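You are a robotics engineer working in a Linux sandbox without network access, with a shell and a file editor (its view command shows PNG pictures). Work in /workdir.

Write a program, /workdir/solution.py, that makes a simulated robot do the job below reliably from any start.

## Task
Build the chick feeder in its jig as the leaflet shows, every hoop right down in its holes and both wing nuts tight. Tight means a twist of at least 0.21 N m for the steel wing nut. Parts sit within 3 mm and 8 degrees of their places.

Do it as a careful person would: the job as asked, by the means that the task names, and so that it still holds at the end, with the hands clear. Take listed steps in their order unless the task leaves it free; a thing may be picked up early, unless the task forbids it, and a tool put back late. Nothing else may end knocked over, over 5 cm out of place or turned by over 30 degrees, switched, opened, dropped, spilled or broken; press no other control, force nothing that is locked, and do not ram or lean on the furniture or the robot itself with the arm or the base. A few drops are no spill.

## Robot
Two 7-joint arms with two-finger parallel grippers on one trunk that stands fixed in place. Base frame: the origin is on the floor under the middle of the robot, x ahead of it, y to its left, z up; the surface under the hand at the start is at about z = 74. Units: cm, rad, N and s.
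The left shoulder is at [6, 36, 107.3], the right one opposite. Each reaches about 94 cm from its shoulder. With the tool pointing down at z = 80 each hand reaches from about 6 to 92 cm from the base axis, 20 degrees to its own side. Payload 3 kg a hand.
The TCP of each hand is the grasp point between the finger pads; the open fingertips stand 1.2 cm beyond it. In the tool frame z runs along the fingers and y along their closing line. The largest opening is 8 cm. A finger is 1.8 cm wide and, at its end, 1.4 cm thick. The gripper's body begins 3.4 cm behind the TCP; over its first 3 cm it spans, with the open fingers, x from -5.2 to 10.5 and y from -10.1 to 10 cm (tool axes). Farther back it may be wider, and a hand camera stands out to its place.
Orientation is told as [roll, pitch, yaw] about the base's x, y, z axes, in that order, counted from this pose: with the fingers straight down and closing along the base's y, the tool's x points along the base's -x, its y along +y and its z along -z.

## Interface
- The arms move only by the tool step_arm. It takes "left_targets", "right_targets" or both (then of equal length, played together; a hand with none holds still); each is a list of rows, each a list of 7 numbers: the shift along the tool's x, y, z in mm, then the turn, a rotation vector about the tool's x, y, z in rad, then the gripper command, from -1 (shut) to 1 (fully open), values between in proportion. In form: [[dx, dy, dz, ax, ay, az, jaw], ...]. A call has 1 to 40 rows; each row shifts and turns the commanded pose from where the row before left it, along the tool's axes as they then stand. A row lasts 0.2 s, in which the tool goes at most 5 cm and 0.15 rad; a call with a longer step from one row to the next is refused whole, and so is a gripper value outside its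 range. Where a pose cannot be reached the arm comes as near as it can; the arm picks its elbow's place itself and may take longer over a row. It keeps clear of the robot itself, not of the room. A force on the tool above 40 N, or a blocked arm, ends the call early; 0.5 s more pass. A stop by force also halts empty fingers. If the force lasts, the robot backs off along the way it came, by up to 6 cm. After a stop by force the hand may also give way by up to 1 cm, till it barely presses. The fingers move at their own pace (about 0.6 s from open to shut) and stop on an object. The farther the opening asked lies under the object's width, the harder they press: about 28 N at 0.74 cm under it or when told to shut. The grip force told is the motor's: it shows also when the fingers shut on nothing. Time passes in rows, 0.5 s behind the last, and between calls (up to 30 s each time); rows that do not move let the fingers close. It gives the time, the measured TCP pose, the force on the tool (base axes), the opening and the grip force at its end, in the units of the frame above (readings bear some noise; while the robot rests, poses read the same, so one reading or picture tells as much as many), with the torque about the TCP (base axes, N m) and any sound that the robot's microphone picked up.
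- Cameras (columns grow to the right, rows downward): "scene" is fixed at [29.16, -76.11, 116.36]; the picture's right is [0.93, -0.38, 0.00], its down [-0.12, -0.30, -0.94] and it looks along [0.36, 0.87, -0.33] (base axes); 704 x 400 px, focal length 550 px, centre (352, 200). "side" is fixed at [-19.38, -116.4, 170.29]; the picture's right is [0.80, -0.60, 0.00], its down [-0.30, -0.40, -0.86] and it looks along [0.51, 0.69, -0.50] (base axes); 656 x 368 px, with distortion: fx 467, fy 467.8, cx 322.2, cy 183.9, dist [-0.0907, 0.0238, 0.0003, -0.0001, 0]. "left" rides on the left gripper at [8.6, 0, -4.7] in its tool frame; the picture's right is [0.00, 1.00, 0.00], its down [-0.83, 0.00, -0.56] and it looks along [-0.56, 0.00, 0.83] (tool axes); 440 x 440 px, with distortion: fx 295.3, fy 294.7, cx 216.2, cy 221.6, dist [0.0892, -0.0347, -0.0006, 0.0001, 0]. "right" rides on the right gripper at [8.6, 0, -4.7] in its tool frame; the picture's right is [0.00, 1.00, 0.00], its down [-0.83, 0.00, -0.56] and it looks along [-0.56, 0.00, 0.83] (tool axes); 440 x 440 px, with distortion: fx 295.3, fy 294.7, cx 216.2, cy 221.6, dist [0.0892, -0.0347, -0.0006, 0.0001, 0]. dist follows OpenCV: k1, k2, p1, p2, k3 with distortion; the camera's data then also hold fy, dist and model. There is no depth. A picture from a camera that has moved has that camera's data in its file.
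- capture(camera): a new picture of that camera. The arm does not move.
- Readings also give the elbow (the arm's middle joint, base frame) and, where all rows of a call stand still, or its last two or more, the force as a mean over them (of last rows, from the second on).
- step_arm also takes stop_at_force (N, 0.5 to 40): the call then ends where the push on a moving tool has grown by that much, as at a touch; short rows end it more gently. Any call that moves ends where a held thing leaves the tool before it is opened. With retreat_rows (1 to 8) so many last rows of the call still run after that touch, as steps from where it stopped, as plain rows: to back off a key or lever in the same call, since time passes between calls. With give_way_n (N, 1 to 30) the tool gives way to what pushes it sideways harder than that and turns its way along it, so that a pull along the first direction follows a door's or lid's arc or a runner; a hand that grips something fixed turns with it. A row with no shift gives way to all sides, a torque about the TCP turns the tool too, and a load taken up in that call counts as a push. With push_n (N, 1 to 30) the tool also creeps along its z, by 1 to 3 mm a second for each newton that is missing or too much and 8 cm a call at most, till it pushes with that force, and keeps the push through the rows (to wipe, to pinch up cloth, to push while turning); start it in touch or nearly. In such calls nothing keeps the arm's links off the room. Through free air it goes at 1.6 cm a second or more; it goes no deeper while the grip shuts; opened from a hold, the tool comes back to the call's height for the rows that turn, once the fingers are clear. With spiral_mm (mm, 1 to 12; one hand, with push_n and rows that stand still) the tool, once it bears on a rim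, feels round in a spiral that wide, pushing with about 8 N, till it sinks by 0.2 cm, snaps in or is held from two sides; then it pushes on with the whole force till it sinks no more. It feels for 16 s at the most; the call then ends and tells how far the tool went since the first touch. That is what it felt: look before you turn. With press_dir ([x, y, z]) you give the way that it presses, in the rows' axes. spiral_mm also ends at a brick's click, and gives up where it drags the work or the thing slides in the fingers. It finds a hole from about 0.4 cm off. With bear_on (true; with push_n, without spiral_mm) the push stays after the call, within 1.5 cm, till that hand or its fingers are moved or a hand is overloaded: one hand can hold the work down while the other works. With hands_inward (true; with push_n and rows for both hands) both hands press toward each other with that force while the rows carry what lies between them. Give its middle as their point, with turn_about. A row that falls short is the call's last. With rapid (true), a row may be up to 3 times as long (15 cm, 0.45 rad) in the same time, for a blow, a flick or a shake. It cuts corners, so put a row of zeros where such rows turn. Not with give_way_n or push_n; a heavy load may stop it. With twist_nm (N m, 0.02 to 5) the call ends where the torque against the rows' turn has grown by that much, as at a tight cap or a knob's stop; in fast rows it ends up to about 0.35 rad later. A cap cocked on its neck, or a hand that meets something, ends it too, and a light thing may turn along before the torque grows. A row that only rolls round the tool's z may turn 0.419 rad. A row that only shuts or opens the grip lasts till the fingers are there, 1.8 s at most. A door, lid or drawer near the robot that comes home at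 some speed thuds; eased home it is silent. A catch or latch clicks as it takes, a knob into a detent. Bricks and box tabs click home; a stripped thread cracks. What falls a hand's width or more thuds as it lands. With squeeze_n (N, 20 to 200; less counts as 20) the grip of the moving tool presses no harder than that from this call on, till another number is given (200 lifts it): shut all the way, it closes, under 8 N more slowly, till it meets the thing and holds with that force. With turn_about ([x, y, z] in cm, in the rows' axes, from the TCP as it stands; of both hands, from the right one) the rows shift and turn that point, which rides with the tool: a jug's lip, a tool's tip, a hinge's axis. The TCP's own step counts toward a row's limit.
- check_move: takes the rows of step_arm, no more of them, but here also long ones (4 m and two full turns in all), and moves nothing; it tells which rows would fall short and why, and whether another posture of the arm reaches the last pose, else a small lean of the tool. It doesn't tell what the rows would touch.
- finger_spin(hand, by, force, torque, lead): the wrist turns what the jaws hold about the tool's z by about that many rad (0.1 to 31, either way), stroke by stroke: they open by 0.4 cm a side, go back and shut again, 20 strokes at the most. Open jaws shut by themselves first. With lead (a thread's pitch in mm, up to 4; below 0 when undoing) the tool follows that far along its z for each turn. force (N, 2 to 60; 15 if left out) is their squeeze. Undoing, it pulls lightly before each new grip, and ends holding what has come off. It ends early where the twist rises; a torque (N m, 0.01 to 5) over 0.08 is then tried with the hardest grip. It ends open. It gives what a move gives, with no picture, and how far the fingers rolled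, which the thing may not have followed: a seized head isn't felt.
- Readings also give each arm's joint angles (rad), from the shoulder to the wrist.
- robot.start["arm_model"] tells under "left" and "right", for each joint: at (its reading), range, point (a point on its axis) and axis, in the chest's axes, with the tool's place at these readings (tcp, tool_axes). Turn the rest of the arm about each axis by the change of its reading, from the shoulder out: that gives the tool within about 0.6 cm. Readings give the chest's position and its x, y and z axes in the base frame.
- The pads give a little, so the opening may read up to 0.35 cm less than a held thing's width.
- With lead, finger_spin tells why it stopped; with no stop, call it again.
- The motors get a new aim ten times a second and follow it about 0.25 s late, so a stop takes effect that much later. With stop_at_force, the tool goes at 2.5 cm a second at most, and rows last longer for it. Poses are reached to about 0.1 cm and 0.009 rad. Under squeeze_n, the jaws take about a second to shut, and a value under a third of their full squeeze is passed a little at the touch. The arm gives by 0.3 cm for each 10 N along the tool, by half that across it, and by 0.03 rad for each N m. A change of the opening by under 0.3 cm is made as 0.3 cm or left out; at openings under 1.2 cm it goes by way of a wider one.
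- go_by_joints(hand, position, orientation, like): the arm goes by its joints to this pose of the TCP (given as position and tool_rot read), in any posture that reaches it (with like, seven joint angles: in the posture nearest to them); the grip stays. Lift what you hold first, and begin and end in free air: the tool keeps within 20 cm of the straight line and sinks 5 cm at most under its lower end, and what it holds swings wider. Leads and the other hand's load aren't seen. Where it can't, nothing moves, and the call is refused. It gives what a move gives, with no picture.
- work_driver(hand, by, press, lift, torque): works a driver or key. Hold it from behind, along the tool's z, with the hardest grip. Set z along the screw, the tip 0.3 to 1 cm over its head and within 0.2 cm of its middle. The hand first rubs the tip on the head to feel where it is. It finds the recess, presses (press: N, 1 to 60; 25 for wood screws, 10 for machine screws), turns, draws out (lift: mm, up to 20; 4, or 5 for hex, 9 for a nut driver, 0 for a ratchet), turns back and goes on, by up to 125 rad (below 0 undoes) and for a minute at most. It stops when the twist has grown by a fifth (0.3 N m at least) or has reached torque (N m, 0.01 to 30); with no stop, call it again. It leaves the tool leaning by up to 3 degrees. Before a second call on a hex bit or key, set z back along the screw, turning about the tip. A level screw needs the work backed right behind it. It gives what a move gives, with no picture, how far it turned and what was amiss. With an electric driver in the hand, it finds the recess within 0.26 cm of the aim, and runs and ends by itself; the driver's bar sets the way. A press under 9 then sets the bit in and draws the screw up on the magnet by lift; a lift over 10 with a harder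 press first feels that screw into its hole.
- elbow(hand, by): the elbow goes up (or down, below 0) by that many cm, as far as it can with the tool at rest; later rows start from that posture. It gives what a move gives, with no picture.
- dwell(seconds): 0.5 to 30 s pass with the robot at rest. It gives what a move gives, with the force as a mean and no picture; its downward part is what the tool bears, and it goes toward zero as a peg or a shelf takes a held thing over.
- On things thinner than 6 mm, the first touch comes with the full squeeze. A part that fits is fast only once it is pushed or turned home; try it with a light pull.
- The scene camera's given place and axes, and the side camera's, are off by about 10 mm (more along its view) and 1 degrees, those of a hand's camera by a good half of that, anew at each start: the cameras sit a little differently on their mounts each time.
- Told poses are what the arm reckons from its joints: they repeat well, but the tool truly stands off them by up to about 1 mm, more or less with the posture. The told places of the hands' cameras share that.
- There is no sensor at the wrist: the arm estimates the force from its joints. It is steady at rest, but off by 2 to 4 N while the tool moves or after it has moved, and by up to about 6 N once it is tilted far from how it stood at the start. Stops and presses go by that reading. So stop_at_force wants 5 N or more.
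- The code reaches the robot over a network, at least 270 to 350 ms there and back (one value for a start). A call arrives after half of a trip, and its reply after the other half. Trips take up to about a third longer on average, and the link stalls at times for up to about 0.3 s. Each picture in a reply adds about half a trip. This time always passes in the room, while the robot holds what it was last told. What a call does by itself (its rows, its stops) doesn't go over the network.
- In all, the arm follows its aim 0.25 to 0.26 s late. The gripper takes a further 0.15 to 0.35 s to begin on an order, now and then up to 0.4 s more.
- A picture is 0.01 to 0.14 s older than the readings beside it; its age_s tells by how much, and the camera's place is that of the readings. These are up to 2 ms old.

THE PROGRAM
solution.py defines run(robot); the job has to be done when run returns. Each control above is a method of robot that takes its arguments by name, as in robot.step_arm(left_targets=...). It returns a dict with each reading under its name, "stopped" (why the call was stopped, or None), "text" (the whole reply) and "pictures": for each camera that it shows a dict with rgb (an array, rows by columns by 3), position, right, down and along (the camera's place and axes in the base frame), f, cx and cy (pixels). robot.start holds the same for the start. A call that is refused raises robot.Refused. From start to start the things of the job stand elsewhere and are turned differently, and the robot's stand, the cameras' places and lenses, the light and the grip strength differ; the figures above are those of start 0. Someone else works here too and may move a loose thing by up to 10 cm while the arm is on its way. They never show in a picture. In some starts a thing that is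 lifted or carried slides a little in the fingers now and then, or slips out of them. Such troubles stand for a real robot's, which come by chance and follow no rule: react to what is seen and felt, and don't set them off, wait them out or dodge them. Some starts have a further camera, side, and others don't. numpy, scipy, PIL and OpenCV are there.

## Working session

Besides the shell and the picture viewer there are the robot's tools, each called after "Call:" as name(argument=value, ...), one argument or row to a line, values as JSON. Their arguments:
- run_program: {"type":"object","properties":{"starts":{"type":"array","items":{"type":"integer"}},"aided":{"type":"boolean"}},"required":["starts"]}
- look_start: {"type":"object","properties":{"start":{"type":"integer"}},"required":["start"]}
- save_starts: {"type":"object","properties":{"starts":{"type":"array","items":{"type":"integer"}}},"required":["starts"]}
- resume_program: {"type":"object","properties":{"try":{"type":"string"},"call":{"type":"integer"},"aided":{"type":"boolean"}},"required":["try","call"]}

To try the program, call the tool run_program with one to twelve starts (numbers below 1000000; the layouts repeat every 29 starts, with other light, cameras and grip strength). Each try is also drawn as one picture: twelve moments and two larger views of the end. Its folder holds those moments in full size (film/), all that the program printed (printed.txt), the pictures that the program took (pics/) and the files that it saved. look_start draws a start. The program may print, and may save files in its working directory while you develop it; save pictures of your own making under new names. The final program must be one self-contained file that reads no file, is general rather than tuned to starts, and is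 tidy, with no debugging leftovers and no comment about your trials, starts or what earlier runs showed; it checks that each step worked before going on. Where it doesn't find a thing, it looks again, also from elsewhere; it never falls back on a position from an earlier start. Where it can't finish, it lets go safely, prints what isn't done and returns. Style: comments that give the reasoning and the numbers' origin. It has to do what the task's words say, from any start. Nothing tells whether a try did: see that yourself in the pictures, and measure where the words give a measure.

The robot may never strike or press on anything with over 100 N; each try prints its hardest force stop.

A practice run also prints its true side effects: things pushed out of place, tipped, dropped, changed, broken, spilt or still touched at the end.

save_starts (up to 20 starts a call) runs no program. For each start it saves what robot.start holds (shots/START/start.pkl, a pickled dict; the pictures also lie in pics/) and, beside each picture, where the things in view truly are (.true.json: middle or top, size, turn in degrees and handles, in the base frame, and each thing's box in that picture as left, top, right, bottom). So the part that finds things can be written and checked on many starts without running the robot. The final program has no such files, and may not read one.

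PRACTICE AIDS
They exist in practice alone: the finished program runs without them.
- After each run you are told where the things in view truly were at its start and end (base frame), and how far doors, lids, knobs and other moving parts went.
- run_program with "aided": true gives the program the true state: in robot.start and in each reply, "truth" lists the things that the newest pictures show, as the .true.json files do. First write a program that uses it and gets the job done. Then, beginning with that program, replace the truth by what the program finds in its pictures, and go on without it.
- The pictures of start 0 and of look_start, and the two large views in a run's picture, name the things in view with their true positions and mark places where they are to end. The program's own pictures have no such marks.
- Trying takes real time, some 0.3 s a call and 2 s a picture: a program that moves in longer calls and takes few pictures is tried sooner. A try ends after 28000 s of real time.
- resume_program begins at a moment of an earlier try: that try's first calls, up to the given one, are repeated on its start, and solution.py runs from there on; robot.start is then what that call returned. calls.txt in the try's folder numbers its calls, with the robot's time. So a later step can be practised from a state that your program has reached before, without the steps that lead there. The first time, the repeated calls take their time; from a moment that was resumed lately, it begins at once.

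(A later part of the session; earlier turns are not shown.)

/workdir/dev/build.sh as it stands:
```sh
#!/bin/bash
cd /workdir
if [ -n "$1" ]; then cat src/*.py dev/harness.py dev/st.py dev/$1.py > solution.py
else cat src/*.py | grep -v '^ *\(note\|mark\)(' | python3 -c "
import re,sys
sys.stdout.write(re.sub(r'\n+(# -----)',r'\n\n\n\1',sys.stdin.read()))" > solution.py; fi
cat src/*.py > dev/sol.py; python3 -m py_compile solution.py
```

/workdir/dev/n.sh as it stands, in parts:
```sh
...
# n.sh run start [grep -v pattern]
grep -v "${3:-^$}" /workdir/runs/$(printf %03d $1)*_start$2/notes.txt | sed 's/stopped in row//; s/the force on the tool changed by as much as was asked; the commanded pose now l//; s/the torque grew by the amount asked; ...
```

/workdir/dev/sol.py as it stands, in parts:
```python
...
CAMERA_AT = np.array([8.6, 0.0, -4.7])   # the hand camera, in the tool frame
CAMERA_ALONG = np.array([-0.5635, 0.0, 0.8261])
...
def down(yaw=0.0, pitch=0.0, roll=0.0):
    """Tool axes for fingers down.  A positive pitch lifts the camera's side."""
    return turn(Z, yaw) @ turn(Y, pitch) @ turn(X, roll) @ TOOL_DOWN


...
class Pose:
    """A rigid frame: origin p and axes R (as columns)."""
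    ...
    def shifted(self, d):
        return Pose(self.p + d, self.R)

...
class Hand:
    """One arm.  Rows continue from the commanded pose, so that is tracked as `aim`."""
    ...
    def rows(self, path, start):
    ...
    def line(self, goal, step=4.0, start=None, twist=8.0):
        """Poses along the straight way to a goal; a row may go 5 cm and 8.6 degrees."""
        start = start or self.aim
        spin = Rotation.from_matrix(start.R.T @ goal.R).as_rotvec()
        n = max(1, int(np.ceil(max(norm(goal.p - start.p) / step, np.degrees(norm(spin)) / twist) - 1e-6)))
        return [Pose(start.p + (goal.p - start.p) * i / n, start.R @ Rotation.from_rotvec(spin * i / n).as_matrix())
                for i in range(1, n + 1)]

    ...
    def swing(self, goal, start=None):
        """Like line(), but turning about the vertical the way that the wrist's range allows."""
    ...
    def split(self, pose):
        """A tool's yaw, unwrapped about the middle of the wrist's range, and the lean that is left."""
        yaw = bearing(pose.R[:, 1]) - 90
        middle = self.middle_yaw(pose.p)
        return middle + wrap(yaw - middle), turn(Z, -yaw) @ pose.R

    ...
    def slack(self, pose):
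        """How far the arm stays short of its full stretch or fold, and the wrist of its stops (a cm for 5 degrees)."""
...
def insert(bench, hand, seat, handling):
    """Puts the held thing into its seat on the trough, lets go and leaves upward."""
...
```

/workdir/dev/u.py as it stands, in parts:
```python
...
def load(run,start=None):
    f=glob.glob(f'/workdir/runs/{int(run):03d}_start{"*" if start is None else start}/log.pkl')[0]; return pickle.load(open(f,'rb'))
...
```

Call:
run_program(
  starts=[191,196,197,198,199,200,201,202,203,204,205,206],
  aided=true,
)

```text
start 191: the program ran to its end; ended at 2477 s after 1241 calls; force stops 0; side effects: none; picture: runs/044_start191/film.png
truly, at the start (base frame, cm): trough partition middle [55.4, 24.5, 77.2], turned -88.0 degrees; trough partition middle [55.6, 20.5, 77.2], turned -88.0 degrees; wire hoop middle [74.5, 20.1, 77.5], turned -97.0 degrees; wire hoop middle [74.1, 16.8, 77.5], turned -97.0 degrees; wire hoop middle [73.7, 13.6, 77.5], turned -97.0 degrees; wire hoop middle [73.3, 10.4, 77.5], turned -97.0 degrees; wire hoop middle [72.9, 7.3, 77.5], turned -97.0 degrees; wire hoop middle [72.5, 4.2, 77.5], turned -97.0 degrees; wire hoop middle [72.1, 0.9, 77.5], turned -97.0 degrees; wire hoop middle [71.7, -2.2, 77.5], turned -97.0 degrees; fork bracket middle [57.2, -35.2, 80.2], turned -85.0 degrees; fork bracket middle [63.8, -44.9, 80.2], turned -156.0 degrees; red spinner bar middle [42.4, -21.1, 74.8], turned 71.0 degrees; steel wing nut middle [75.3, -14.9, 74.7], turned -77.0 degrees; steel wing nut middle [69.7, -32.5, 74.7], turned 132.0 degrees; feeder trough middle [59.0, -7.0, 77.3], turned -90.0 degrees
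truly, at the end (base frame, cm): trough partition middle [59.2, -1.2, 78.1], turned -90.0 degrees; trough partition middle [59.2, -12.4, 78.1], turned -90.0 degrees; wire hoop middle [59.1, 3.0, 80.9], turned -90.0 degrees; wire hoop middle [59.1, 0.2, 80.9], turned -90.0 degrees; wire hoop middle [59.1, -2.6, 80.9], turned -90.0 degrees; wire hoop middle [59.1, -5.4, 80.9], turned -90.0 degrees; wire hoop middle [59.2, -8.2, 80.9], turned -90.0 degrees; wire hoop middle [59.1, -11.0, 80.9], turned -90.0 degrees; wire hoop middle [59.1, -13.7, 80.9], turned -90.0 degrees; wire hoop middle [59.1, -16.6, 80.9], turned -90.0 degrees; fork bracket middle [59.0, -22.2, 81.7], turned -89.0 degrees; fork bracket middle [59.1, 8.6, 81.7], turned 91.0 degrees; red spinner bar middle [59.1, -6.9, 86.5], turned 90.0 degrees; steel wing nut middle [59.1, 9.7, 76.7], turned -45.0 degrees; steel wing nut middle [59.1, -23.5, 76.7], turned -46.0 degrees; partition block middle [55.5, 22.5, 75.0], turned -87.0 degrees
the nut is not where it was: looking again
  at [44.5  0.6 74.1] t 290.9
the nut slipped out of the jaws: looking again
  at [46.  -3.  76.7] t 361.9
the chick feeder is built
[1, 2, 1, 1, 2, 0, 4, 1] 2476.2

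start 196: the program ran to its end; ended at 1944 s after 1005 calls; force stops 0; side effects: none; picture: runs/044_start196/film.png
truly, at the start (base frame, cm): trough partition middle [47.7, 16.4, 77.2], turned -66.0 degrees; trough partition middle [49.3, 12.7, 77.2], turned -66.0 degrees; wire hoop middle [77.3, 14.8, 77.5], turned -107.0 degrees; wire hoop middle [76.3, 11.6, 77.5], turned -107.0 degrees; wire hoop middle [75.4, 8.6, 77.5], turned -107.0 degrees; wire hoop middle [74.5, 5.5, 77.5], turned -107.0 degrees; wire hoop middle [73.5, 2.4, 77.5], turned -107.0 degrees; wire hoop middle [72.6, -0.5, 77.5], turned -107.0 degrees; wire hoop middle [71.7, -3.7, 77.5], turned -107.0 degrees; wire hoop middle [70.8, -6.6, 77.5], turned -107.0 degrees; fork bracket middle [49.2, -31.6, 80.2], turned -72.0 degrees; fork bracket middle [62.8, -39.2, 80.2], turned 106.0 degrees; red spinner bar middle [81.2, -28.9, 74.8], turned 93.0 degrees; steel wing nut middle [68.1, -22.6, 74.7], turned -123.0 degrees; steel wing nut middle [75.1, -27.3, 74.7], turned -20.0 degrees; partition block middle [48.5, 14.6, 75.0], turned -66.0 degrees
truly, at the end (base frame, cm): trough partition middle [59.0, -6.3, 78.1], turned -90.0 degrees; trough partition middle [59.1, -17.5, 78.1], turned -89.0 degrees; wire hoop middle [59.0, -2.2, 80.9], turned -90.0 degrees; wire hoop middle [59.0, -5.0, 80.9], turned -90.0 degrees; wire hoop middle [59.0, -7.8, 80.9], turned -90.0 degrees; wire hoop middle [59.0, -10.6, 80.9], turned -90.0 degrees; wire hoop middle [59.1, -13.4, 80.9], turned -90.0 degrees; wire hoop middle [59.1, -16.2, 80.9], turned -90.0 degrees; wire hoop middle [59.1, -19.0, 80.9], turned -90.0 degrees; wire hoop middle [59.1, -21.8, 80.9],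 turned -90.0 degrees; fork bracket middle [59.0, -27.2, 81.7], turned -89.0 degrees; fork bracket middle [59.1, 3.4, 81.7], turned 91.0 degrees; red spinner bar middle [59.0, -11.8, 86.5], turned -91.0 degrees; steel wing nut middle [59.1, 4.7, 76.7], turned -56.0 degrees; steel wing nut middle [59.1, -28.5, 76.7], turned 116.0 degrees; partition block middle [48.6, 14.5, 75.0], turned -67.0 degrees
the chick feeder is built
[1, 1, 0, 0, 0, 1, 1, 1] 1943.8

start 197: the program ran to its end; ended at 1971 s after 993 calls; force stops 0; side effects: none; picture: runs/044_start197/film.png
truly, at the start (base frame, cm): trough partition middle [54.4, 18.4, 77.2], turned -80.0 degrees; trough partition middle [55.1, 14.5, 77.2], turned -80.0 degrees; wire hoop middle [77.6, 15.4, 77.5], turned -93.0 degrees; wire hoop middle [77.4, 12.1, 77.5], turned -93.0 degrees; wire hoop middle [77.3, 8.9, 77.5], turned -93.0 degrees; wire hoop middle [77.1, 5.7, 77.5], turned -93.0 degrees; wire hoop middle [76.9, 2.5, 77.5], turned -93.0 degrees; wire hoop middle [76.7, -0.6, 77.5], turned -93.0 degrees; wire hoop middle [76.5, -3.9, 77.5], turned -93.0 degrees; wire hoop middle [76.4, -7.0, 77.5], turned -93.0 degrees; fork bracket middle [56.4, -35.5, 80.2], turned -160.0 degrees; fork bracket middle [72.0, -36.4, 80.2], turned 122.0 degrees; red spinner bar middle [78.0, -28.0, 74.8], turned -90.0 degrees; steel wing nut middle [69.2, -25.4, 74.7], turned 74.0 degrees; steel wing nut middle [73.8, -20.1, 74.7], turned -78.0 degrees; partition block middle [54.7, 16.4, 75.0], turned -80.0 degrees
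truly, at the end (base frame, cm): trough partition middle [59.1, -6.3, 78.1], turned -90.0 degrees; trough partition middle [59.2, -17.5, 78.1], turned -90.0 degrees; wire hoop middle [59.0, -2.2, 80.9], turned -90.0 degrees; wire hoop middle [59.0, -5.0, 80.9], turned -90.0 degrees; wire hoop middle [59.0, -7.8, 80.9], turned -90.0 degrees; wire hoop middle [59.1, -10.6, 80.9], turned -90.0 degrees; wire hoop middle [59.0, -13.4, 80.9], turned -90.0 degrees; wire hoop middle [59.2, -16.2, 80.9], turned -90.0 degrees; wire hoop middle [59.1, -19.0, 80.9], turned -90.0 degrees; wire hoop middle [59.2, -21.8, 80.9], turned -90.0 degrees; fork bracket middle [59.1, -27.2, 81.7], turned -90.0 degrees; fork bracket middle [59.0, 3.4, 81.7], turned 90.0 degrees; red spinner bar middle [59.1, -12.0, 86.5], turned -90.0 degrees; steel wing nut middle [59.1, -28.5, 76.7], turned -61.0 degrees; steel wing nut middle [59.1, 4.7, 76.7], turned -59.0 degrees; partition block middle [54.7, 16.5, 75.0], turned -79.0 degrees
the chick feeder is built
[1, 1, 1, 2, 1, 1, 1, 1] 1970.6

start 198: the program ran to its end; ended at 2198 s after 1162 calls; force stops 0; side effects: none; picture: runs/044_start198/film.png
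truly, at the start (base frame, cm): trough partition middle [50.1, 24.6, 77.2], turned -97.0 degrees; trough partition middle [49.6, 20.7, 77.2], turned -97.0 degrees; wire hoop middle [77.2, 17.9, 77.5], turned -88.0 degrees; wire hoop middle [77.3, 14.6, 77.5], turned -88.0 degrees; wire hoop middle [77.4, 11.4, 77.5], turned -88.0 degrees; wire hoop middle [77.5, 8.2, 77.5], turned -88.0 degrees; wire hoop middle [77.6, 5.0, 77.5], turned -88.0 degrees; wire hoop middle [77.6, 1.9, 77.5], turned -88.0 degrees; wire hoop middle [77.7, -1.4, 77.5], turned -88.0 degrees; wire hoop middle [77.8, -4.5, 77.5], turned -88.0 degrees; fork bracket middle [63.2, -36.5, 80.2], turned 57.0 degrees; fork bracket middle [48.4, -23.5, 80.2], turned -55.0 degrees; red spinner bar middle [81.2, -21.5, 74.8], turned -89.0 degrees; steel wing nut middle [73.5, -13.7, 74.7], turned 66.0 degrees; steel wing nut middle [70.1, -25.2, 74.7], turned -116.0 degrees; partition block middle [49.9, 22.7, 75.0], turned -97.0 degrees
truly, at the end (base frame, cm): trough partition middle [59.1, -1.4, 78.1], turned -90.0 degrees; trough partition middle [59.2, -12.5, 78.1], turned -90.0 degrees; wire hoop middle [59.0, 2.9, 80.9], turned -90.0 degrees; wire hoop middle [59.0, 0.1, 80.9], turned -90.0 degrees; wire hoop middle [59.0, -2.9, 80.9], turned -90.0 degrees; wire hoop middle [59.1, -5.5, 80.9], turned -90.0 degrees; wire hoop middle [59.1, -8.2, 80.9], turned -90.0 degrees; wire hoop middle [59.2, -11.1, 80.9], turned -90.0 degrees; wire hoop middle [59.2, -13.8, 80.9], turned -90.0 degrees; wire hoop middle [59.1, -16.9, 80.9], turned -90.0 degrees; fork bracket middle [59.0, 8.3, 81.7], turned 88.0 degrees; fork bracket middle [59.0, -22.3, 81.7], turned -90.0 degrees; red spinner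 bar middle [59.0, -7.0, 86.5], turned -90.0 degrees; steel wing nut middle [59.1, -23.6, 76.7], turned -44.0 degrees; steel wing nut middle [59.1, 9.6, 76.7], turned -43.0 degrees; partition block middle [49.8, 22.6, 75.0], turned -96.0 degrees
the nut is not where it was: looking again
  at [39.9 -5.9 74.1] t 806.8
the chick feeder is built
[1, 0, 0, 1, 2, 1, 2, 1] 2197.1

start 199: the program ran to its end; ended at 1980 s after 982 calls; force stops 0; side effects: none; picture: runs/044_start199/film.png
truly, at the start (base frame, cm): trough partition middle [54.2, 21.9, 77.2], turned -125.0 degrees; trough partition middle [51.9, 18.6, 77.2], turned -125.0 degrees; wire hoop middle [75.7, 18.8, 77.5], turned -88.0 degrees; wire hoop middle [75.8, 15.5, 77.5], turned -88.0 degrees; wire hoop middle [75.9, 12.3, 77.5], turned -88.0 degrees; wire hoop middle [76.1, 9.1, 77.5], turned -88.0 degrees; wire hoop middle [76.2, 5.9, 77.5], turned -88.0 degrees; wire hoop middle [76.3, 2.8, 77.5], turned -88.0 degrees; wire hoop middle [76.4, -0.5, 77.5], turned -88.0 degrees; wire hoop middle [76.5, -3.6, 77.5], turned -88.0 degrees; fork bracket middle [39.6, -25.7, 80.2], turned 159.0 degrees; fork bracket middle [53.4, -5.2, 80.2], turned -178.0 degrees; red spinner bar middle [80.9, -26.2, 74.8], turned -88.0 degrees; steel wing nut middle [75.3, -16.5, 74.7], turned -84.0 degrees; steel wing nut middle [65.2, -32.2, 74.7], turned -82.0 degrees; partition block middle [53.0, 20.3, 75.0], turned -125.0 degrees
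truly, at the end (base frame, cm): trough partition middle [64.1, -12.6, 78.1], turned -90.0 degrees; trough partition middle [64.1, -1.4, 78.1], turned 90.0 degrees; wire hoop middle [64.0, 2.7, 80.9], turned -90.0 degrees; wire hoop middle [64.0, -0.1, 80.9], turned -90.0 degrees; wire hoop middle [64.0, -2.9, 80.9], turned -90.0 degrees; wire hoop middle [64.1, -5.7, 80.9], turned -90.0 degrees; wire hoop middle [64.1, -8.5, 80.9], turned -90.0 degrees; wire hoop middle [64.2, -11.4, 80.9], turned 90.0 degrees; wire hoop middle [64.2, -14.2, 80.9], turned 90.0 degrees; wire hoop middle [64.1, -16.9, 80.9], turned 90.0 degrees; fork bracket middle [64.1, 8.3, 81.7], turned 90.0 degrees; fork bracket middle [64.1, -22.3, 81.7], turned -90.0 degrees; red spinner bar middle [64.1, -6.9, 86.5], turned -90.0 degrees; steel wing nut middle [64.1, 9.6, 76.7], turned -60.0 degrees; steel wing nut middle [64.1, -23.6, 76.7], turned 121.0 degrees; partition block middle [53.0, 20.2, 75.0], turned -125.0 degrees
the chick feeder is built
[1, 1, 1, 1, 1, 2, 2, 0] 1979.7

start 200: the program ran to its end; ended at 2048 s after 1033 calls; force stops 0; side effects: none; picture: runs/044_start200/film.png
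truly, at the start (base frame, cm): trough partition middle [61.6, 31.3, 77.2], turned -91.0 degrees; trough partition middle [61.5, 27.3, 77.2], turned -91.0 degrees; wire hoop middle [73.0, 29.7, 77.5], turned -84.0 degrees; wire hoop middle [73.4, 26.5, 77.5], turned -84.0 degrees; wire hoop middle [73.7, 23.3, 77.5], turned -84.0 degrees; wire hoop middle [74.0, 20.1, 77.5], turned -84.0 degrees; wire hoop middle [74.4, 16.9, 77.5], turned -84.0 degrees; wire hoop middle [74.7, 13.8, 77.5], turned -84.0 degrees; wire hoop middle [75.0, 10.5, 77.5], turned -84.0 degrees; wire hoop middle [75.3, 7.5, 77.5], turned -84.0 degrees; fork bracket middle [45.8, 4.9, 80.2], turned -160.0 degrees; fork bracket middle [65.8, -28.7, 80.2], turned -17.0 degrees; red spinner bar middle [77.5, -12.6, 74.8], turned -89.0 degrees; steel wing nut middle [68.9, -0.5, 74.7], turned -95.0 degrees; steel wing nut middle [70.8, -9.3, 74.7], turned -163.0 degrees; partition block middle [61.6, 29.3, 75.0], turned -91.0 degrees
truly, at the end (base frame, cm): trough partition middle [59.1, 8.8, 78.1], turned 90.0 degrees; trough partition middle [59.1, -2.5, 78.1], turned -90.0 degrees; wire hoop middle [59.0, 12.8, 80.9], turned -90.0 degrees; wire hoop middle [59.0, 10.0, 80.9], turned -90.0 degrees; wire hoop middle [59.0, 7.2, 80.9], turned -90.0 degrees; wire hoop middle [59.1, 4.4, 80.9], turned -90.0 degrees; wire hoop middle [59.1, 1.6, 80.9], turned -90.0 degrees; wire hoop middle [59.1, -1.2, 80.9], turned -90.0 degrees; wire hoop middle [59.1, -4.0, 80.9], turned -90.0 degrees; wire hoop middle [59.1, -6.8, 80.9], turned -90.0 degrees; fork bracket middle [59.0, 18.4, 81.7], turned 89.0 degrees; fork bracket middle [59.0, -12.2, 81.7], turned -89.0 degrees; red spinner bar middle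 [59.0, 3.1, 86.5], turned -90.0 degrees; steel wing nut middle [59.1, 19.7, 76.7], turned -67.0 degrees; steel wing nut middle [59.1, -13.5, 76.7], turned -63.0 degrees; rusty burner middle [61.5, -55.0, 75.9], turned -90.0 degrees
the chick feeder is built
[1, 1, 0, 1, 0, 1, 1, 1] 2047.4

start 201: the program ran to its end; ended at 2140 s after 1084 calls; force stops 1, the hardest at 40 N; side effects: none; picture: runs/044_start201/film.png
truly, at the start (base frame, cm): trough partition middle [62.7, 13.1, 77.2], turned -80.0 degrees; trough partition middle [63.4, 9.2, 77.2], turned -80.0 degrees; wire hoop middle [78.4, 11.5, 77.5], turned -95.0 degrees; wire hoop middle [78.1, 8.2, 77.5], turned -95.0 degrees; wire hoop middle [77.9, 5.1, 77.5], turned -95.0 degrees; wire hoop middle [77.6, 1.9, 77.5], turned -95.0 degrees; wire hoop middle [77.3, -1.3, 77.5], turned -95.0 degrees; wire hoop middle [77.1, -4.4, 77.5], turned -95.0 degrees; wire hoop middle [76.8, -7.7, 77.5], turned -95.0 degrees; wire hoop middle [76.6, -10.8, 77.5], turned -95.0 degrees; fork bracket middle [72.8, -43.1, 80.2], turned 63.0 degrees; fork bracket middle [53.5, -41.3, 80.2], turned 90.0 degrees; red spinner bar middle [84.1, -35.0, 74.8], turned -87.0 degrees; steel wing nut middle [78.2, -24.8, 74.7], turned -37.0 degrees; steel wing nut middle [73.7, -29.9, 74.7], turned 166.0 degrees; feeder trough middle [64.0, -17.0, 77.3], turned -90.0 degrees
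truly, at the end (base frame, cm): trough partition middle [64.1, -11.3, 78.1], turned -90.0 degrees; trough partition middle [64.1, -22.5, 78.1], turned -90.0 degrees; wire hoop middle [64.1, -7.3, 80.9], turned -90.0 degrees; wire hoop middle [64.0, -10.1, 80.9], turned -90.0 degrees; wire hoop middle [64.1, -12.9, 80.9], turned -90.0 degrees; wire hoop middle [64.2, -15.7, 80.9], turned -90.0 degrees; wire hoop middle [64.1, -18.5, 80.9], turned -90.0 degrees; wire hoop middle [64.1, -21.2, 80.9], turned -90.0 degrees; wire hoop middle [64.2, -24.1, 80.9], turned -90.0 degrees; wire hoop middle [64.1, -26.8, 80.9], turned -90.0 degrees; fork bracket middle [64.1, -32.2, 81.7], turned -90.0 degrees; fork bracket middle [64.1, -1.7, 81.7], turned 89.0 degrees; red spinner bar middle [64.1, -17.0, 86.5], turned -90.0 degrees; steel wing nut middle [64.1, -0.4, 76.7], turned -64.0 degrees; steel wing nut middle [64.1, -33.6, 76.7], turned -63.0 degrees; feeder trough middle [64.1, -17.0, 77.3], turned -90.0 degrees
the nut slipped out of the jaws: looking again
  at [ 46.  -27.4  78.1] t 234.6
the bar is not where it was: looking again
  at [ 84.1 -34.1  74.9] t 2021.2
the chick feeder is built
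[0, 2, 0, 3, 1, 0, 1, 0] 2139.1

start 202: the program ran to its end; ended at 2003 s after 1033 calls; force stops 0; side effects: none; picture: runs/044_start202/film.png
truly, at the start (base frame, cm): trough partition middle [58.5, 19.0, 77.2], turned -113.0 degrees; trough partition middle [56.9, 15.3, 77.2], turned -113.0 degrees; wire hoop middle [80.8, 31.6, 77.5], turned -87.0 degrees; wire hoop middle [81.0, 28.3, 77.5], turned -87.0 degrees; wire hoop middle [81.2, 25.1, 77.5], turned -87.0 degrees; wire hoop middle [81.3, 21.9, 77.5], turned -87.0 degrees; wire hoop middle [81.5, 18.7, 77.5], turned -87.0 degrees; wire hoop middle [81.7, 15.7, 77.5], turned -87.0 degrees; wire hoop middle [81.9, 12.4, 77.5], turned -87.0 degrees; wire hoop middle [82.1, 9.3, 77.5], turned -87.0 degrees; fork bracket middle [62.2, -29.2, 80.2], turned -136.0 degrees; fork bracket middle [50.3, -17.8, 80.2], turned -126.0 degrees; red spinner bar middle [87.4, -24.6, 74.8], turned -106.0 degrees; steel wing nut middle [78.8, -5.4, 74.7], turned 7.0 degrees; steel wing nut middle [77.7, -16.2, 74.7], turned -151.0 degrees; feeder trough middle [69.0, -2.0, 77.3], turned -90.0 degrees
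truly, at the end (base frame, cm): trough partition middle [69.1, 3.7, 78.1], turned -90.0 degrees; trough partition middle [69.1, -7.5, 78.1], turned -90.0 degrees; wire hoop middle [69.0, 7.7, 80.9], turned -90.0 degrees; wire hoop middle [69.1, 4.9, 80.9], turned -90.0 degrees; wire hoop middle [69.1, 2.1, 80.9], turned -90.0 degrees; wire hoop middle [69.1, -0.7, 80.9], turned -90.0 degrees; wire hoop middle [69.2, -3.5, 80.9], turned -90.0 degrees; wire hoop middle [69.1, -6.3, 80.9], turned -90.0 degrees; wire hoop middle [69.2, -9.1, 80.9], turned -90.0 degrees; wire hoop middle [69.1, -11.9, 80.9], turned -90.0 degrees; fork bracket middle [69.0, -17.4, 81.7], turned -90.0 degrees; fork bracket middle [69.0, 13.3, 81.7], turned 90.0 degrees; red spinner bar middle [69.1, -2.1, 86.5], turned -90.0 degrees; steel wing nut middle [69.1, 14.6, 76.7], turned 114.0 degrees; steel wing nut middle [69.1, -18.6, 76.7], turned 117.0 degrees; partition block middle [57.7, 17.2, 75.0], turned -113.0 degrees
the nut was not between the jaws: looking again
  at [ 59.  -43.2  74.7] t 273.2
the chick feeder is built
[1, 1, 1, 1, 2, 1, 1, 1] 2002.2

start 203: the program ran to its end; ended at 1976 s after 1011 calls; force stops 0; side effects: none; picture: runs/044_start203/film.png
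truly, at the start (base frame, cm): trough partition middle [52.9, 24.0, 77.2], turned -100.0 degrees; trough partition middle [52.2, 20.1, 77.2], turned -100.0 degrees; wire hoop middle [82.2, 28.4, 77.5], turned -91.0 degrees; wire hoop middle [82.1, 25.1, 77.5], turned -91.0 degrees; wire hoop middle [82.0, 21.9, 77.5], turned -91.0 degrees; wire hoop middle [82.0, 18.7, 77.5], turned -91.0 degrees; wire hoop middle [81.9, 15.5, 77.5], turned -91.0 degrees; wire hoop middle [81.8, 12.4, 77.5], turned -91.0 degrees; wire hoop middle [81.8, 9.1, 77.5], turned -91.0 degrees; wire hoop middle [81.7, 6.0, 77.5], turned -91.0 degrees; fork bracket middle [48.6, -26.8, 80.2], turned 18.0 degrees; fork bracket middle [61.9, -33.5, 80.2], turned -109.0 degrees; red spinner bar middle [82.6, -13.4, 74.8], turned -93.0 degrees; steel wing nut middle [72.2, -2.3, 75.0], turned -84.0 degrees; steel wing nut middle [71.8, -13.7, 74.7], turned 79.0 degrees; feeder trough middle [64.0, -2.0, 77.3], turned -90.0 degrees
truly, at the end (base frame, cm): trough partition middle [64.2, -7.5, 78.1], turned -90.0 degrees; trough partition middle [64.0, 3.7, 78.1], turned -90.0 degrees; wire hoop middle [64.0, 7.8, 80.9], turned -90.0 degrees; wire hoop middle [64.0, 5.0, 80.9], turned -90.0 degrees; wire hoop middle [64.0, 2.2, 80.9], turned -90.0 degrees; wire hoop middle [64.0, -0.6, 80.9], turned -90.0 degrees; wire hoop middle [64.0, -3.4, 80.9], turned -90.0 degrees; wire hoop middle [64.1, -6.2, 80.9], turned -90.0 degrees; wire hoop middle [64.1, -9.0, 80.9], turned -90.0 degrees; wire hoop middle [64.1, -11.8, 80.9], turned -90.0 degrees; fork bracket middle [64.0, 13.4, 81.7], turned 91.0 degrees; fork bracket middle [64.1, -17.2, 81.7], turned -90.0 degrees; red spinner bar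 middle [64.0, -1.8, 86.5], turned -90.0 degrees; steel wing nut middle [64.1, 14.7, 76.7], turned 133.0 degrees; steel wing nut middle [64.1, -18.5, 76.7], turned 130.0 degrees; partition block middle [52.6, 22.0, 75.0], turned -100.0 degrees
the chick feeder is built
[2, 1, 1, 1, 0, 1, 1, 1] 1975.5

start 204: the program ran to its end; ended at 1914 s after 989 calls; force stops 1, the hardest at 40 N; side effects: none; picture: runs/044_start204/film.png
truly, at the start (base frame, cm): trough partition middle [51.3, 15.6, 77.2], turned -100.0 degrees; trough partition middle [50.6, 11.7, 77.2], turned -100.0 degrees; wire hoop middle [75.8, 7.0, 77.5], turned -89.0 degrees; wire hoop middle [75.8, 3.7, 77.5], turned -89.0 degrees; wire hoop middle [75.9, 0.5, 77.5], turned -89.0 degrees; wire hoop middle [76.0, -2.7, 77.5], turned -89.0 degrees; wire hoop middle [76.1, -5.9, 77.5], turned -89.0 degrees; wire hoop middle [76.2, -9.0, 77.5], turned -89.0 degrees; wire hoop middle [76.2, -12.3, 77.5], turned -89.0 degrees; wire hoop middle [76.3, -15.4, 77.5], turned -89.0 degrees; fork bracket middle [51.3, -38.7, 80.2], turned -86.0 degrees; fork bracket middle [62.4, -48.1, 80.2], turned -7.0 degrees; red spinner bar middle [84.1, -35.3, 74.8], turned 14.0 degrees; steel wing nut middle [67.3, -11.5, 74.7], turned 170.0 degrees; steel wing nut middle [71.4, -22.2, 74.7], turned 14.0 degrees; feeder trough middle [59.0, -12.0, 77.3], turned -90.0 degrees
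truly, at the end (base frame, cm): trough partition middle [59.1, -6.3, 78.1], turned -90.0 degrees; trough partition middle [59.1, -17.5, 78.1], turned -90.0 degrees; wire hoop middle [59.0, -2.3, 80.9], turned -90.0 degrees; wire hoop middle [59.0, -5.1, 80.9], turned -90.0 degrees; wire hoop middle [59.0, -7.9, 80.9], turned -90.0 degrees; wire hoop middle [59.2, -10.7, 80.9], turned -90.0 degrees; wire hoop middle [59.2, -13.5, 80.9], turned -90.0 degrees; wire hoop middle [59.2, -16.3, 80.9], turned -90.0 degrees; wire hoop middle [59.2, -19.1, 80.9], turned -90.0 degrees; wire hoop middle [59.1, -21.9, 80.9], turned -90.0 degrees; fork bracket middle [59.1, -27.3, 81.7], turned -89.0 degrees; fork bracket middle [59.0, 3.4, 81.7], turned 91.0 degrees; red spinner bar middle [59.0, -11.8, 86.5], turned 90.0 degrees; steel wing nut middle [59.1, 4.6, 76.7], turned -57.0 degrees; steel wing nut middle [59.1, -28.6, 76.7], turned 118.0 degrees; partition block middle [50.9, 13.5, 75.0], turned -101.0 degrees
the chick feeder is built
[1, 0, 1, 1, 1, 1, 1, 0] 1912.9

start 205: the program ran to its end; ended at 2210 s after 1110 calls; force stops 1, the hardest at 40 N; side effects: none; picture: runs/044_start205/film.png
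truly, at the start (base frame, cm): trough partition middle [58.3, 29.9, 77.2], turned -89.0 degrees; trough partition middle [58.3, 25.9, 77.2], turned -89.0 degrees; wire hoop middle [73.5, 24.0, 77.5], turned -95.0 degrees; wire hoop middle [73.3, 20.7, 77.5], turned -95.0 degrees; wire hoop middle [73.0, 17.5, 77.5], turned -95.0 degrees; wire hoop middle [72.7, 14.3, 77.5], turned -95.0 degrees; wire hoop middle [72.5, 11.1, 77.5], turned -95.0 degrees; wire hoop middle [72.2, 8.1, 77.5], turned -95.0 degrees; wire hoop middle [72.0, 4.8, 77.5], turned -95.0 degrees; wire hoop middle [71.7, 1.7, 77.5], turned -95.0 degrees; fork bracket middle [38.2, -25.6, 80.2], turned 153.0 degrees; fork bracket middle [44.3, -12.5, 80.2], turned 135.0 degrees; red spinner bar middle [77.6, -15.9, 74.8], turned 89.0 degrees; steel wing nut middle [68.3, -7.5, 74.7], turned -33.0 degrees; steel wing nut middle [71.9, -15.5, 75.0], turned -129.0 degrees; feeder trough middle [59.0, -2.0, 77.3], turned -90.0 degrees
truly, at the end (base frame, cm): trough partition middle [59.0, 3.7, 78.1], turned -90.0 degrees; trough partition middle [59.2, -7.5, 78.1], turned -90.0 degrees; wire hoop middle [59.1, 8.0, 80.9], turned -90.0 degrees; wire hoop middle [59.1, 5.2, 80.9], turned -90.0 degrees; wire hoop middle [59.1, 2.4, 80.9], turned -90.0 degrees; wire hoop middle [59.2, -0.4, 80.9], turned -90.0 degrees; wire hoop middle [59.1, -3.2, 80.9], turned -90.0 degrees; wire hoop middle [59.2, -6.0, 80.9], turned -90.0 degrees; wire hoop middle [59.2, -8.8, 80.9], turned -90.0 degrees; wire hoop middle [59.2, -11.6, 80.9], turned -90.0 degrees; fork bracket middle [59.0, -17.2, 81.7], turned -90.0 degrees; fork bracket middle [59.0, 13.5, 81.7], turned 90.0 degrees; red spinner bar middle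 [59.0, -1.9, 86.5], turned 90.0 degrees; steel wing nut middle [59.1, 14.7, 76.7], turned 123.0 degrees; steel wing nut middle [59.1, -18.5, 76.7], turned 126.0 degrees; partition block middle [58.3, 28.0, 75.0], turned -89.0 degrees
the nut slipped out of the jaws: looking again
  at [39.6  6.1 80.8] t 201.6
the chick feeder is built
[1, 3, 2, 1, 2, 1, 1, 2] 2209.0

start 206: the program ran to its end; ended at 1971 s after 1022 calls; force stops 0; side effects: none; picture: runs/044_start206/film.png
truly, at the start (base frame, cm): trough partition middle [64.1, 24.0, 77.2], turned -113.0 degrees; trough partition middle [62.5, 20.3, 77.2], turned -113.0 degrees; wire hoop middle [80.1, 24.4, 77.5], turned -100.0 degrees; wire hoop middle [79.5, 21.1, 77.5], turned -100.0 degrees; wire hoop middle [79.0, 18.0, 77.5], turned -100.0 degrees; wire hoop middle [78.4, 14.8, 77.5], turned -100.0 degrees; wire hoop middle [77.8, 11.7, 77.5], turned -100.0 degrees; wire hoop middle [77.3, 8.6, 77.5], turned -100.0 degrees; wire hoop middle [76.7, 5.4, 77.5], turned -100.0 degrees; wire hoop middle [76.1, 2.3, 77.5], turned -100.0 degrees; fork bracket middle [74.8, -9.2, 80.2], turned -75.0 degrees; fork bracket middle [46.8, -8.6, 80.2], turned -168.0 degrees; red spinner bar middle [64.8, -33.0, 74.8], turned -4.0 degrees; steel wing nut middle [71.9, -19.2, 74.7], turned 57.0 degrees; steel wing nut middle [81.8, -26.7, 74.7], turned -88.0 degrees; partition block middle [63.3, 22.2, 75.0], turned -113.0 degrees
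truly, at the end (base frame, cm): trough partition middle [64.1, -12.5, 78.1], turned -90.0 degrees; trough partition middle [64.1, -1.4, 78.1], turned -90.0 degrees; wire hoop middle [64.0, 2.8, 80.9], turned -90.0 degrees; wire hoop middle [64.2, 0.2, 80.9], turned -90.0 degrees; wire hoop middle [64.2, -2.6, 80.9], turned -90.0 degrees; wire hoop middle [64.1, -5.6, 80.9], turned -90.0 degrees; wire hoop middle [64.1, -8.4, 80.9], turned -90.0 degrees; wire hoop middle [64.2, -11.2, 80.9], turned -90.0 degrees; wire hoop middle [64.2, -14.0, 80.9], turned -90.0 degrees; wire hoop middle [64.2, -16.8, 80.9], turned 90.0 degrees; fork bracket middle [64.0, -22.3, 81.7], turned -88.0 degrees; fork bracket middle [64.1, 8.4, 81.7], turned 90.0 degrees; red spinner bar middle [64.0, -6.9, 86.5], turned 90.0 degrees; steel wing nut middle [64.1, 9.7, 76.7], turned -51.0 degrees; steel wing nut middle [64.1, -23.5, 76.7], turned -61.0 degrees; partition block middle [63.3, 22.2, 75.0], turned -112.0 degrees
the chick feeder is built
[0, 3, 1, 1, 1, 0, 1, 1] 1970.7
```

```bash
cd /workdir && for s in 201 204 205; do grep -B3 -A2 "STOP.*limit" runs/044_start$s/notes.txt | sed 's/np.float64//g; s/  */ /g; s/stopped in//; s/the force on the tool passed its limit at//; s/(the readings are from after the//' | cut -c1-150; echo; done
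python3 - <<'EOF'
import json,glob,numpy as np,sys
sys.path.insert(0,'dev')
np.set_printoptions(suppress=True,precision=2)
from sol import *
fs=sorted(glob.glob('runs/043_start191/pics/*.json'))[-14:]
for f in fs:
    d=json.load(open(f)); 
    C=np.column_stack([d['right'],d['down'],d['along']]); 
    Ct=np.column_stack([[0,1,0],[-0.8261,0,-0.5635],CAMERA_ALONG])
    R=C@Ct.T; p=np.array(d['position'])-R@CAMERA_AT
    print(f[-16:],p,'z',R[:,2],'y',R[:,1])
EOF
sed -n 455,476p runs/043_start191/calls.txt | tr '\n' ';'; tail -2 runs/043_start191/calls.txt
```

```text
 258 #49 plan nut move right 1 to [ 45. -27. 75.] 19 pitch 0 yaw 193 -> 90
 271 #51 refit nut 0.85 119 moved [ 0.16 0.06 -0.05] 3.6
 276 #52 refit nut 0.84 96 moved [-0.03 -0.02 -0.04] 0.6
 279 #52 STOP  row 9 (right hand):  40 N  [ 49.09 -27.02 75.23] F[-0.9 -0.2 0. ]
 279 #52 ground -0.15 [-0.9 -0.2 0. ]
 281 #52 grip 2.8

 162 #31 plan nut move right 1 to [ 40. -13. 75.] -17 pitch 0 yaw 202 -> 90
 170 #33 refit nut 0.89 120 moved [ 0.13 0.02 -0.03] 1.0
 175 #34 refit nut 0.91 98 moved [-0.03 -0.04 -0.05] 0.7
 178 #34 STOP  row 10 (right hand):  40 N (the readings are from after th [ 39.43 -12.38 75.23] F[ 1. -1. -0.6]
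 178 #34 ground -0.15 [ 1. -1. -0.6]
 180 #34 grip 2.88

 250 #44 refit nut 0.84 120 moved [ 0.19 0.05 -0.03] 2.4
 259 #45 refit nut 0.84 107 moved [-0.02 -0.05 -0.05] 1.3
 262 #45 ground -0.26 [-1.4 1.9 3.8]
 264 #45 STOP  row 1 (left hand):  40 N  [38.65 13. 75.22] F[-0.2 0.4 0.1]
 264 #45 grip 2.89
 299 #47 study [0.93, 0.66, 0.39, 0.39, 0.4, 0.43, 0.45, 0.34, 0.43, 0.38]

cs/517_left.json [51.96 15.08 99.82] z [-0.07 -0.   -1.  ] y [-0.  1. -0.]
cs/519_left.json [52.02 -0.94 99.81] z [-0.07 -0.   -1.  ] y [-0.  1. -0.]
cs/521_left.json [55.18  5.91 95.6 ] z [-0.09 -0.   -1.  ] y [ 0.  1. -0.]
cs/523_left.json [58.78  9.52 95.57] z [ 0.    0.09 -1.  ] y [ 1. -0.  0.]
cs/525_left.json [54.97 -0.62 94.13] z [ 0.09  0.15 -0.99] y [-0.87  0.5   0.  ]
cs/528_left.json [51.31  3.15 95.62] z [-0.08 -0.   -1.  ] y [-0.  1. -0.]
cs/530_left.json [54.89  6.63 95.67] z [ 0.    0.09 -1.  ] y [ 1. -0.  0.]
cs/532_left.json [51.11 -3.39 94.2 ] z [ 0.09  0.15 -0.98] y [-0.87  0.5   0.  ]
cs/534_left.json [50.12 15.85 94.15] z [-0.09 -0.   -1.  ] y [ 0.  1. -0.]
cs/536_left.json [53.7  19.38 94.1 ] z [-0.    0.09 -1.  ] y [ 1.  0. -0.]
cs/538_left.json [50.01  9.38 92.67] z [ 0.09  0.15 -0.99] y [-0.87  0.5  -0.  ]
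cs/541_left.json [52.03  2.37 92.42] z [ 0.04 -0.42 -0.91] y [ 1.   -0.04  0.06]
cs/545_left.json [58.02  2.14 89.66] z [ 0.04 -0.42 -0.91] y [ 1.   -0.04  0.06]
cs/551_left.json [58.47  2.13 84.14] z [ 0.03 -0.42 -0.91] y [ 1.   -0.04  0.06]
455 845.7 s step_arm;456 847.2 s step_arm;457 847.6 s capture;458 849.3 s step_arm;459 851.2 s step_arm;460 857.7 s step_arm;461 861.5 s step_arm;462 864.8 s step_arm;463 865.2 s capture;464 867.0 s step_arm;465 867.4 s capture;466 869.2 s step_arm;467 869.6 s capture;468 871.6 s step_arm;469 872.0 s capture;470 884.5 s step_arm;471 884.9 s capture;472 888.5 s step_arm;473 888.9 s capture;474 894.3 s step_arm;475 894.6 s capture;476 907.0 s step_arm;506 1004.3 s step_arm
507 1005.9 s step_arm
```

```bash
cd /workdir && python3 - <<'EOF'
import cv2,numpy as np
a=[cv2.imread('runs/043_start191/pics/%s_left.png'%n) for n in ('523','545')]
b=cv2.imread('runs/043_start191/film/11_1006s.png'); b=cv2.resize(b,(int(b.shape[1]*440/b.shape[0]),440))
cv2.imwrite('dev/a.png',np.hstack(a+[b]))
EOF
grep -l check_move dev/*.py | head; python3 - <<'EOF'
import pickle,numpy as np
s=pickle.load(open('/workdir/shots/0/start.pkl','rb'))
m=s['arm_model']['left']
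print(m if len(str(m))<1800 else str(m)[:1800])
EOF
```

```text
dev/e3.py
{'at': [-0.04171, -0.12776, 0.01588, 2.39459, 0.00262, 0.87458, -0.02723], 'range': [[-2.86234, 2.86234], [-1.72788, 1.72788], [-2.86234, 2.86234], [0.10472, 3.03687], [-2.86234, 2.86234], [-0.57596, 3.12414], [-3.64774, 2.07694]], 'point': [[6.0, 36.0, 0.0], [6.0, 36.0, 0.0], [1.98, 35.83, 31.34], [10.16, 36.04, 32.39], [44.9, 36.98, 14.1], [44.9, 36.98, 14.1], [53.7, 37.22, 3.4]], 'axis': [[0.0, 0.0, -1.0], [-0.0416, 0.9991, 0.0], [0.1273, 0.0053, -0.9918], [-0.0259, 0.9997, 0.002], [-0.7671, -0.0212, 0.6412], [-0.0276, 0.9996, 0.0], [-0.0001, 0.0, 1.0]], 'slides': [False, False, False, False, False, False, False], 'tcp': [53.7, 37.22, -6.6], 'tool_axes': [[-1.0, -0.0004, -0.0001], [-0.0004, 1.0, 0.0], [0.0001, 0.0, -1.0]]}
```

View /workdir/dev/a.png

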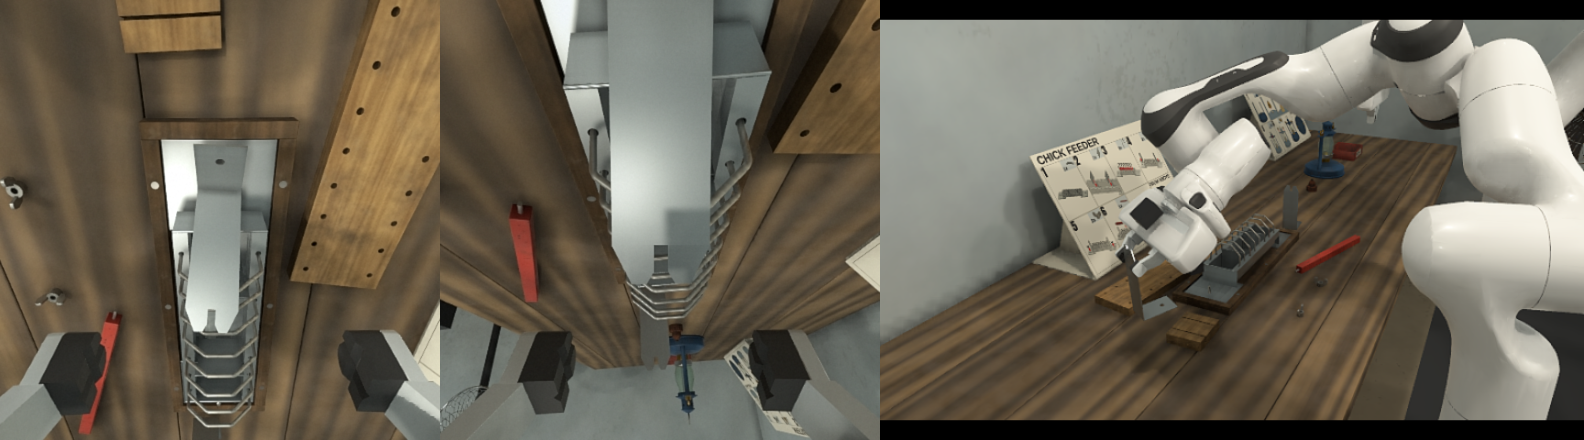

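```bash
cd /workdir && cat > dev/e24.py <<'EOF'
def main(robot):
    h=Hand(robot,'left'); h.jaw=0
    print(h.pose.p,h.joints,h.split(h.pose)[0],h.reply['left_elbow'])
    start=h.pose
    for yaw,pitch,p in ((-90,-25,(58,20,92)),(-120,62,(58,36,92)),(60,-62,(58,36,92)),(-135,62,(58,36,90)),(45,-62,(58,36,90)),(90,-62,(58,36,90))):
        goal=Pose(p,down(yaw,pitch))
        path=h.line(start.shifted(6*Z)); path+=h.swing(goal,path[-1])
        r=robot.check_move(left_targets=h.rows(path[:40],start))
        print(yaw,pitch,np.round(goal.R[:,2],2),len(path),'slack %.1f'%min(map(h.slack,path)),{k:v for k,v in r.items() if k not in('pictures','truth','text')} if yaw==-90 else '',r['text'][:500])
EOF
dev/build.sh e24; grep -n check_move dev/e3.py | head -3
```

```text
17:    print(robot.check_move(right_targets=[[-250,200,100,0,0,0,1]]))
```

Call:
resume_program(
  try="043_start191",
  call=501,
  aided=true,
)

```text
start 191: the program ran to its end; ended at 993 s after 6 calls; force stops 0; side effects: feeder post1 is still touched; picture: runs/045_start191/film.png
truly, at the start (base frame, cm): trough partition middle [55.4, 24.5, 77.2], turned -88.0 degrees; trough partition middle [55.6, 20.5, 77.2], turned -88.0 degrees; wire hoop middle [74.5, 20.1, 77.5], turned -97.0 degrees; wire hoop middle [74.1, 16.8, 77.5], turned -97.0 degrees; wire hoop middle [73.7, 13.6, 77.5], turned -97.0 degrees; wire hoop middle [73.3, 10.4, 77.5], turned -97.0 degrees; wire hoop middle [72.9, 7.3, 77.5], turned -97.0 degrees; wire hoop middle [72.5, 4.2, 77.5], turned -97.0 degrees; wire hoop middle [72.1, 0.9, 77.5], turned -97.0 degrees; wire hoop middle [71.7, -2.2, 77.5], turned -97.0 degrees; fork bracket middle [57.2, -35.2, 80.2], turned -85.0 degrees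; fork bracket middle [63.8, -44.9, 80.2], turned -156.0 degrees; red spinner bar middle [42.4, -21.1, 74.8], turned 71.0 degrees; steel wing nut middle [75.3, -14.9, 74.7], turned -77.0 degrees; steel wing nut middle [69.7, -32.5, 74.7], turned 132.0 degrees; feeder trough middle [59.0, -7.0, 77.3], turned -90.0 degrees
truly, at the end (base frame, cm): trough partition middle [58.9, -1.5, 78.1], turned -90.0 degrees; trough partition middle [58.9, -12.6, 78.1], turned -90.0 degrees; wire hoop middle [58.8, 2.5, 80.9], turned -90.0 degrees; wire hoop middle [58.9, 0.2, 80.9], turned -90.0 degrees; wire hoop middle [58.8, -2.6, 80.9], turned -90.0 degrees; wire hoop middle [58.9, -5.4, 80.9], turned -90.0 degrees; wire hoop middle [59.0, -8.2, 80.9], turned -90.0 degrees; wire hoop middle [58.9, -11.0, 80.9], turned -90.0 degrees; wire hoop middle [59.0, -13.8, 80.9], turned -90.0 degrees; wire hoop middle [58.9, -16.5, 80.9], turned -90.0 degrees; fork bracket middle [57.2, -35.2, 80.2], turned -85.0 degrees; fork bracket middle [58.7, 6.5, 84.5], turned 90.0 degrees; red spinner bar middle [42.4, -21.1, 74.8], turned 71.0 degrees; steel wing nut middle [40.0, -6.2, 75.0], turned -1.0 degrees; steel wing nut middle [40.0, 7.1, 75.0], turned -89.0 degrees; feeder trough middle [58.9, -7.0, 77.3], turned -90.0 degrees
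[58.4   2.12 86.19] [ 0.36   0.471  0.201  2.079  0.688  0.428 -1.705] -92.30887388992195 [25.6, 26.88, 131.79]
-90 -25 [ 0.   -0.42 -0.91] 7 slack 10.4 {'stopped': None, 'every row is in reach': ''} every row is in reach
-120 62 [ 0.44  0.76 -0.47] 17 slack 1.8  every row is in reach
60 -62 [ 0.44  0.76 -0.47] 26 slack -0.1  every row is in reach
-135 62 [ 0.62  0.62 -0.47] 19 slack -1.6  every row is in reach
45 -62 [ 0.62  0.62 -0.47] 24 slack -1.8  every row is in reach
90 -62 [ 0.    0.88 -0.47] 30 slack 1.4  left hand would fall short: row 25, 26, 27, 28, 29, 30 (row 25: joint 5, 6 at its end (1 is at the shoulder); short by 0.7 cm and 0.087 rad; another posture of the arm reaches the last pose)
```

```bash
cd /workdir && cat > dev/e24.py <<'EOF'
def main(robot):
    h=Hand(robot,'left'); h.jaw=0
    print(h.pose.p,h.joints,h.split(h.pose)[0],h.pose.R[:,2],h.reply['left_elbow'],h.slack(h.pose),h.reply['text'][:600])
    start=h.pose
    for name,goal in (('down',start.shifted(-8*Z)),('up',start.shifted(6*Z)),('upright',Pose(start.p+6*Z,down(h.split(h.pose)[0],20))),('back',Pose([58,10,95],down(-90,-25)))):
        r=robot.check_move(left_targets=h.rows(h.swing(goal)[:40],start))
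        print(name,r['text'][:300])
EOF
dev/build.sh e24
```

```text
(no output)
```

Call:
resume_program(
  try="043_start191",
  call=502,
  aided=true,
)

```text
start 191: the program ran to its end; ended at 999 s after 4 calls; force stops 0; side effects: feeder post1 is still touched; picture: runs/046_start191/film.png
truly, at the start (base frame, cm): trough partition middle [55.4, 24.5, 77.2], turned -88.0 degrees; trough partition middle [55.6, 20.5, 77.2], turned -88.0 degrees; wire hoop middle [74.5, 20.1, 77.5], turned -97.0 degrees; wire hoop middle [74.1, 16.8, 77.5], turned -97.0 degrees; wire hoop middle [73.7, 13.6, 77.5], turned -97.0 degrees; wire hoop middle [73.3, 10.4, 77.5], turned -97.0 degrees; wire hoop middle [72.9, 7.3, 77.5], turned -97.0 degrees; wire hoop middle [72.5, 4.2, 77.5], turned -97.0 degrees; wire hoop middle [72.1, 0.9, 77.5], turned -97.0 degrees; wire hoop middle [71.7, -2.2, 77.5], turned -97.0 degrees; fork bracket middle [57.2, -35.2, 80.2], turned -85.0 degrees; fork bracket middle [63.8, -44.9, 80.2], turned -156.0 degrees; red spinner bar middle [42.4, -21.1, 74.8], turned 71.0 degrees; steel wing nut middle [75.3, -14.9, 74.7], turned -77.0 degrees; steel wing nut middle [69.7, -32.5, 74.7], turned 132.0 degrees; feeder trough middle [59.0, -7.0, 77.3], turned -90.0 degrees
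truly, at the end (base frame, cm): trough partition middle [58.9, -1.5, 78.1], turned -90.0 degrees; trough partition middle [58.9, -12.6, 78.1], turned -90.0 degrees; wire hoop middle [58.8, 2.5, 80.9], turned -90.0 degrees; wire hoop middle [58.9, 0.2, 80.9], turned -90.0 degrees; wire hoop middle [58.8, -2.6, 80.9], turned -90.0 degrees; wire hoop middle [58.9, -5.4, 80.9], turned -90.0 degrees; wire hoop middle [59.0, -8.2, 80.9], turned -90.0 degrees; wire hoop middle [58.9, -11.0, 80.9], turned -90.0 degrees; wire hoop middle [59.0, -13.8, 80.9], turned -90.0 degrees; wire hoop middle [58.9, -16.5, 80.9], turned -90.0 degrees; fork bracket middle [57.2, -35.2, 80.2], turned -85.0 degrees; fork bracket middle [56.4, 33.2, 90.1], turned -121.0 degrees; red spinner bar middle [42.4, -21.1, 74.8], turned 71.0 degrees; steel wing nut middle [40.0, -6.2, 75.0], turned -1.0 degrees; steel wing nut middle [40.0, 7.1, 75.0], turned -89.0 degrees; partition block middle [55.5, 22.4, 75.0], turned -87.0 degrees
[57.96 35.68 93.64] [ 1.25   0.939 -1.07   1.915  2.85  -0.567 -1.412] 58.49134267600275 [ 0.422  0.693 -0.585] [21.7, 11.88, 122.69] 4.282685235490288 time_s: 997.5
left_position: [57.96, 35.68, 93.64]
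left_tool_rot: [0.006, -0.946, 1.016]
left_ft_force: [-0.5, 0.0, 0.3]
left_moment: [0.03, 0.01, -0.08]
left_opening: 3.97
left_grasp_force: 23.5
left_joint angles: [1.25, 0.939, -1.07, 1.915, 2.85, -0.567, -1.412]
left_elbow: [21.7, 11.88, 122.69]
left hand out of reach, approached as far as the arm can: row 27 (row 27: joint 5, 6 at its end (1 is at the shoulder); short by 1.1 cm and 0.105 rad)
right_position: [39.99, -41.99, 104.09]
right_tool_rot: [-0.002, 0.004, 0.005]
right_ft_force: [-0.3, 1.1, -1.1]
right_moment: [-0.29, 0.04, 0.17]
rig
down every row is in reach
up left hand would fall short: row 1, 2 (row 1: joint 5, 6 at its end (1 is at the shoulder); short by 1.1 cm and 0.017 rad; another posture of the arm reaches the last pose)
upright left hand would fall short: row 1, 2, 3, 4, 5, 6, 7, 8, 9, 10 (row 1: joint 5, 6 at its end (1 is at the shoulder); short by 0.4 cm and 0.07 rad; another posture of the arm reaches the last pose)
back every row is in reach
```

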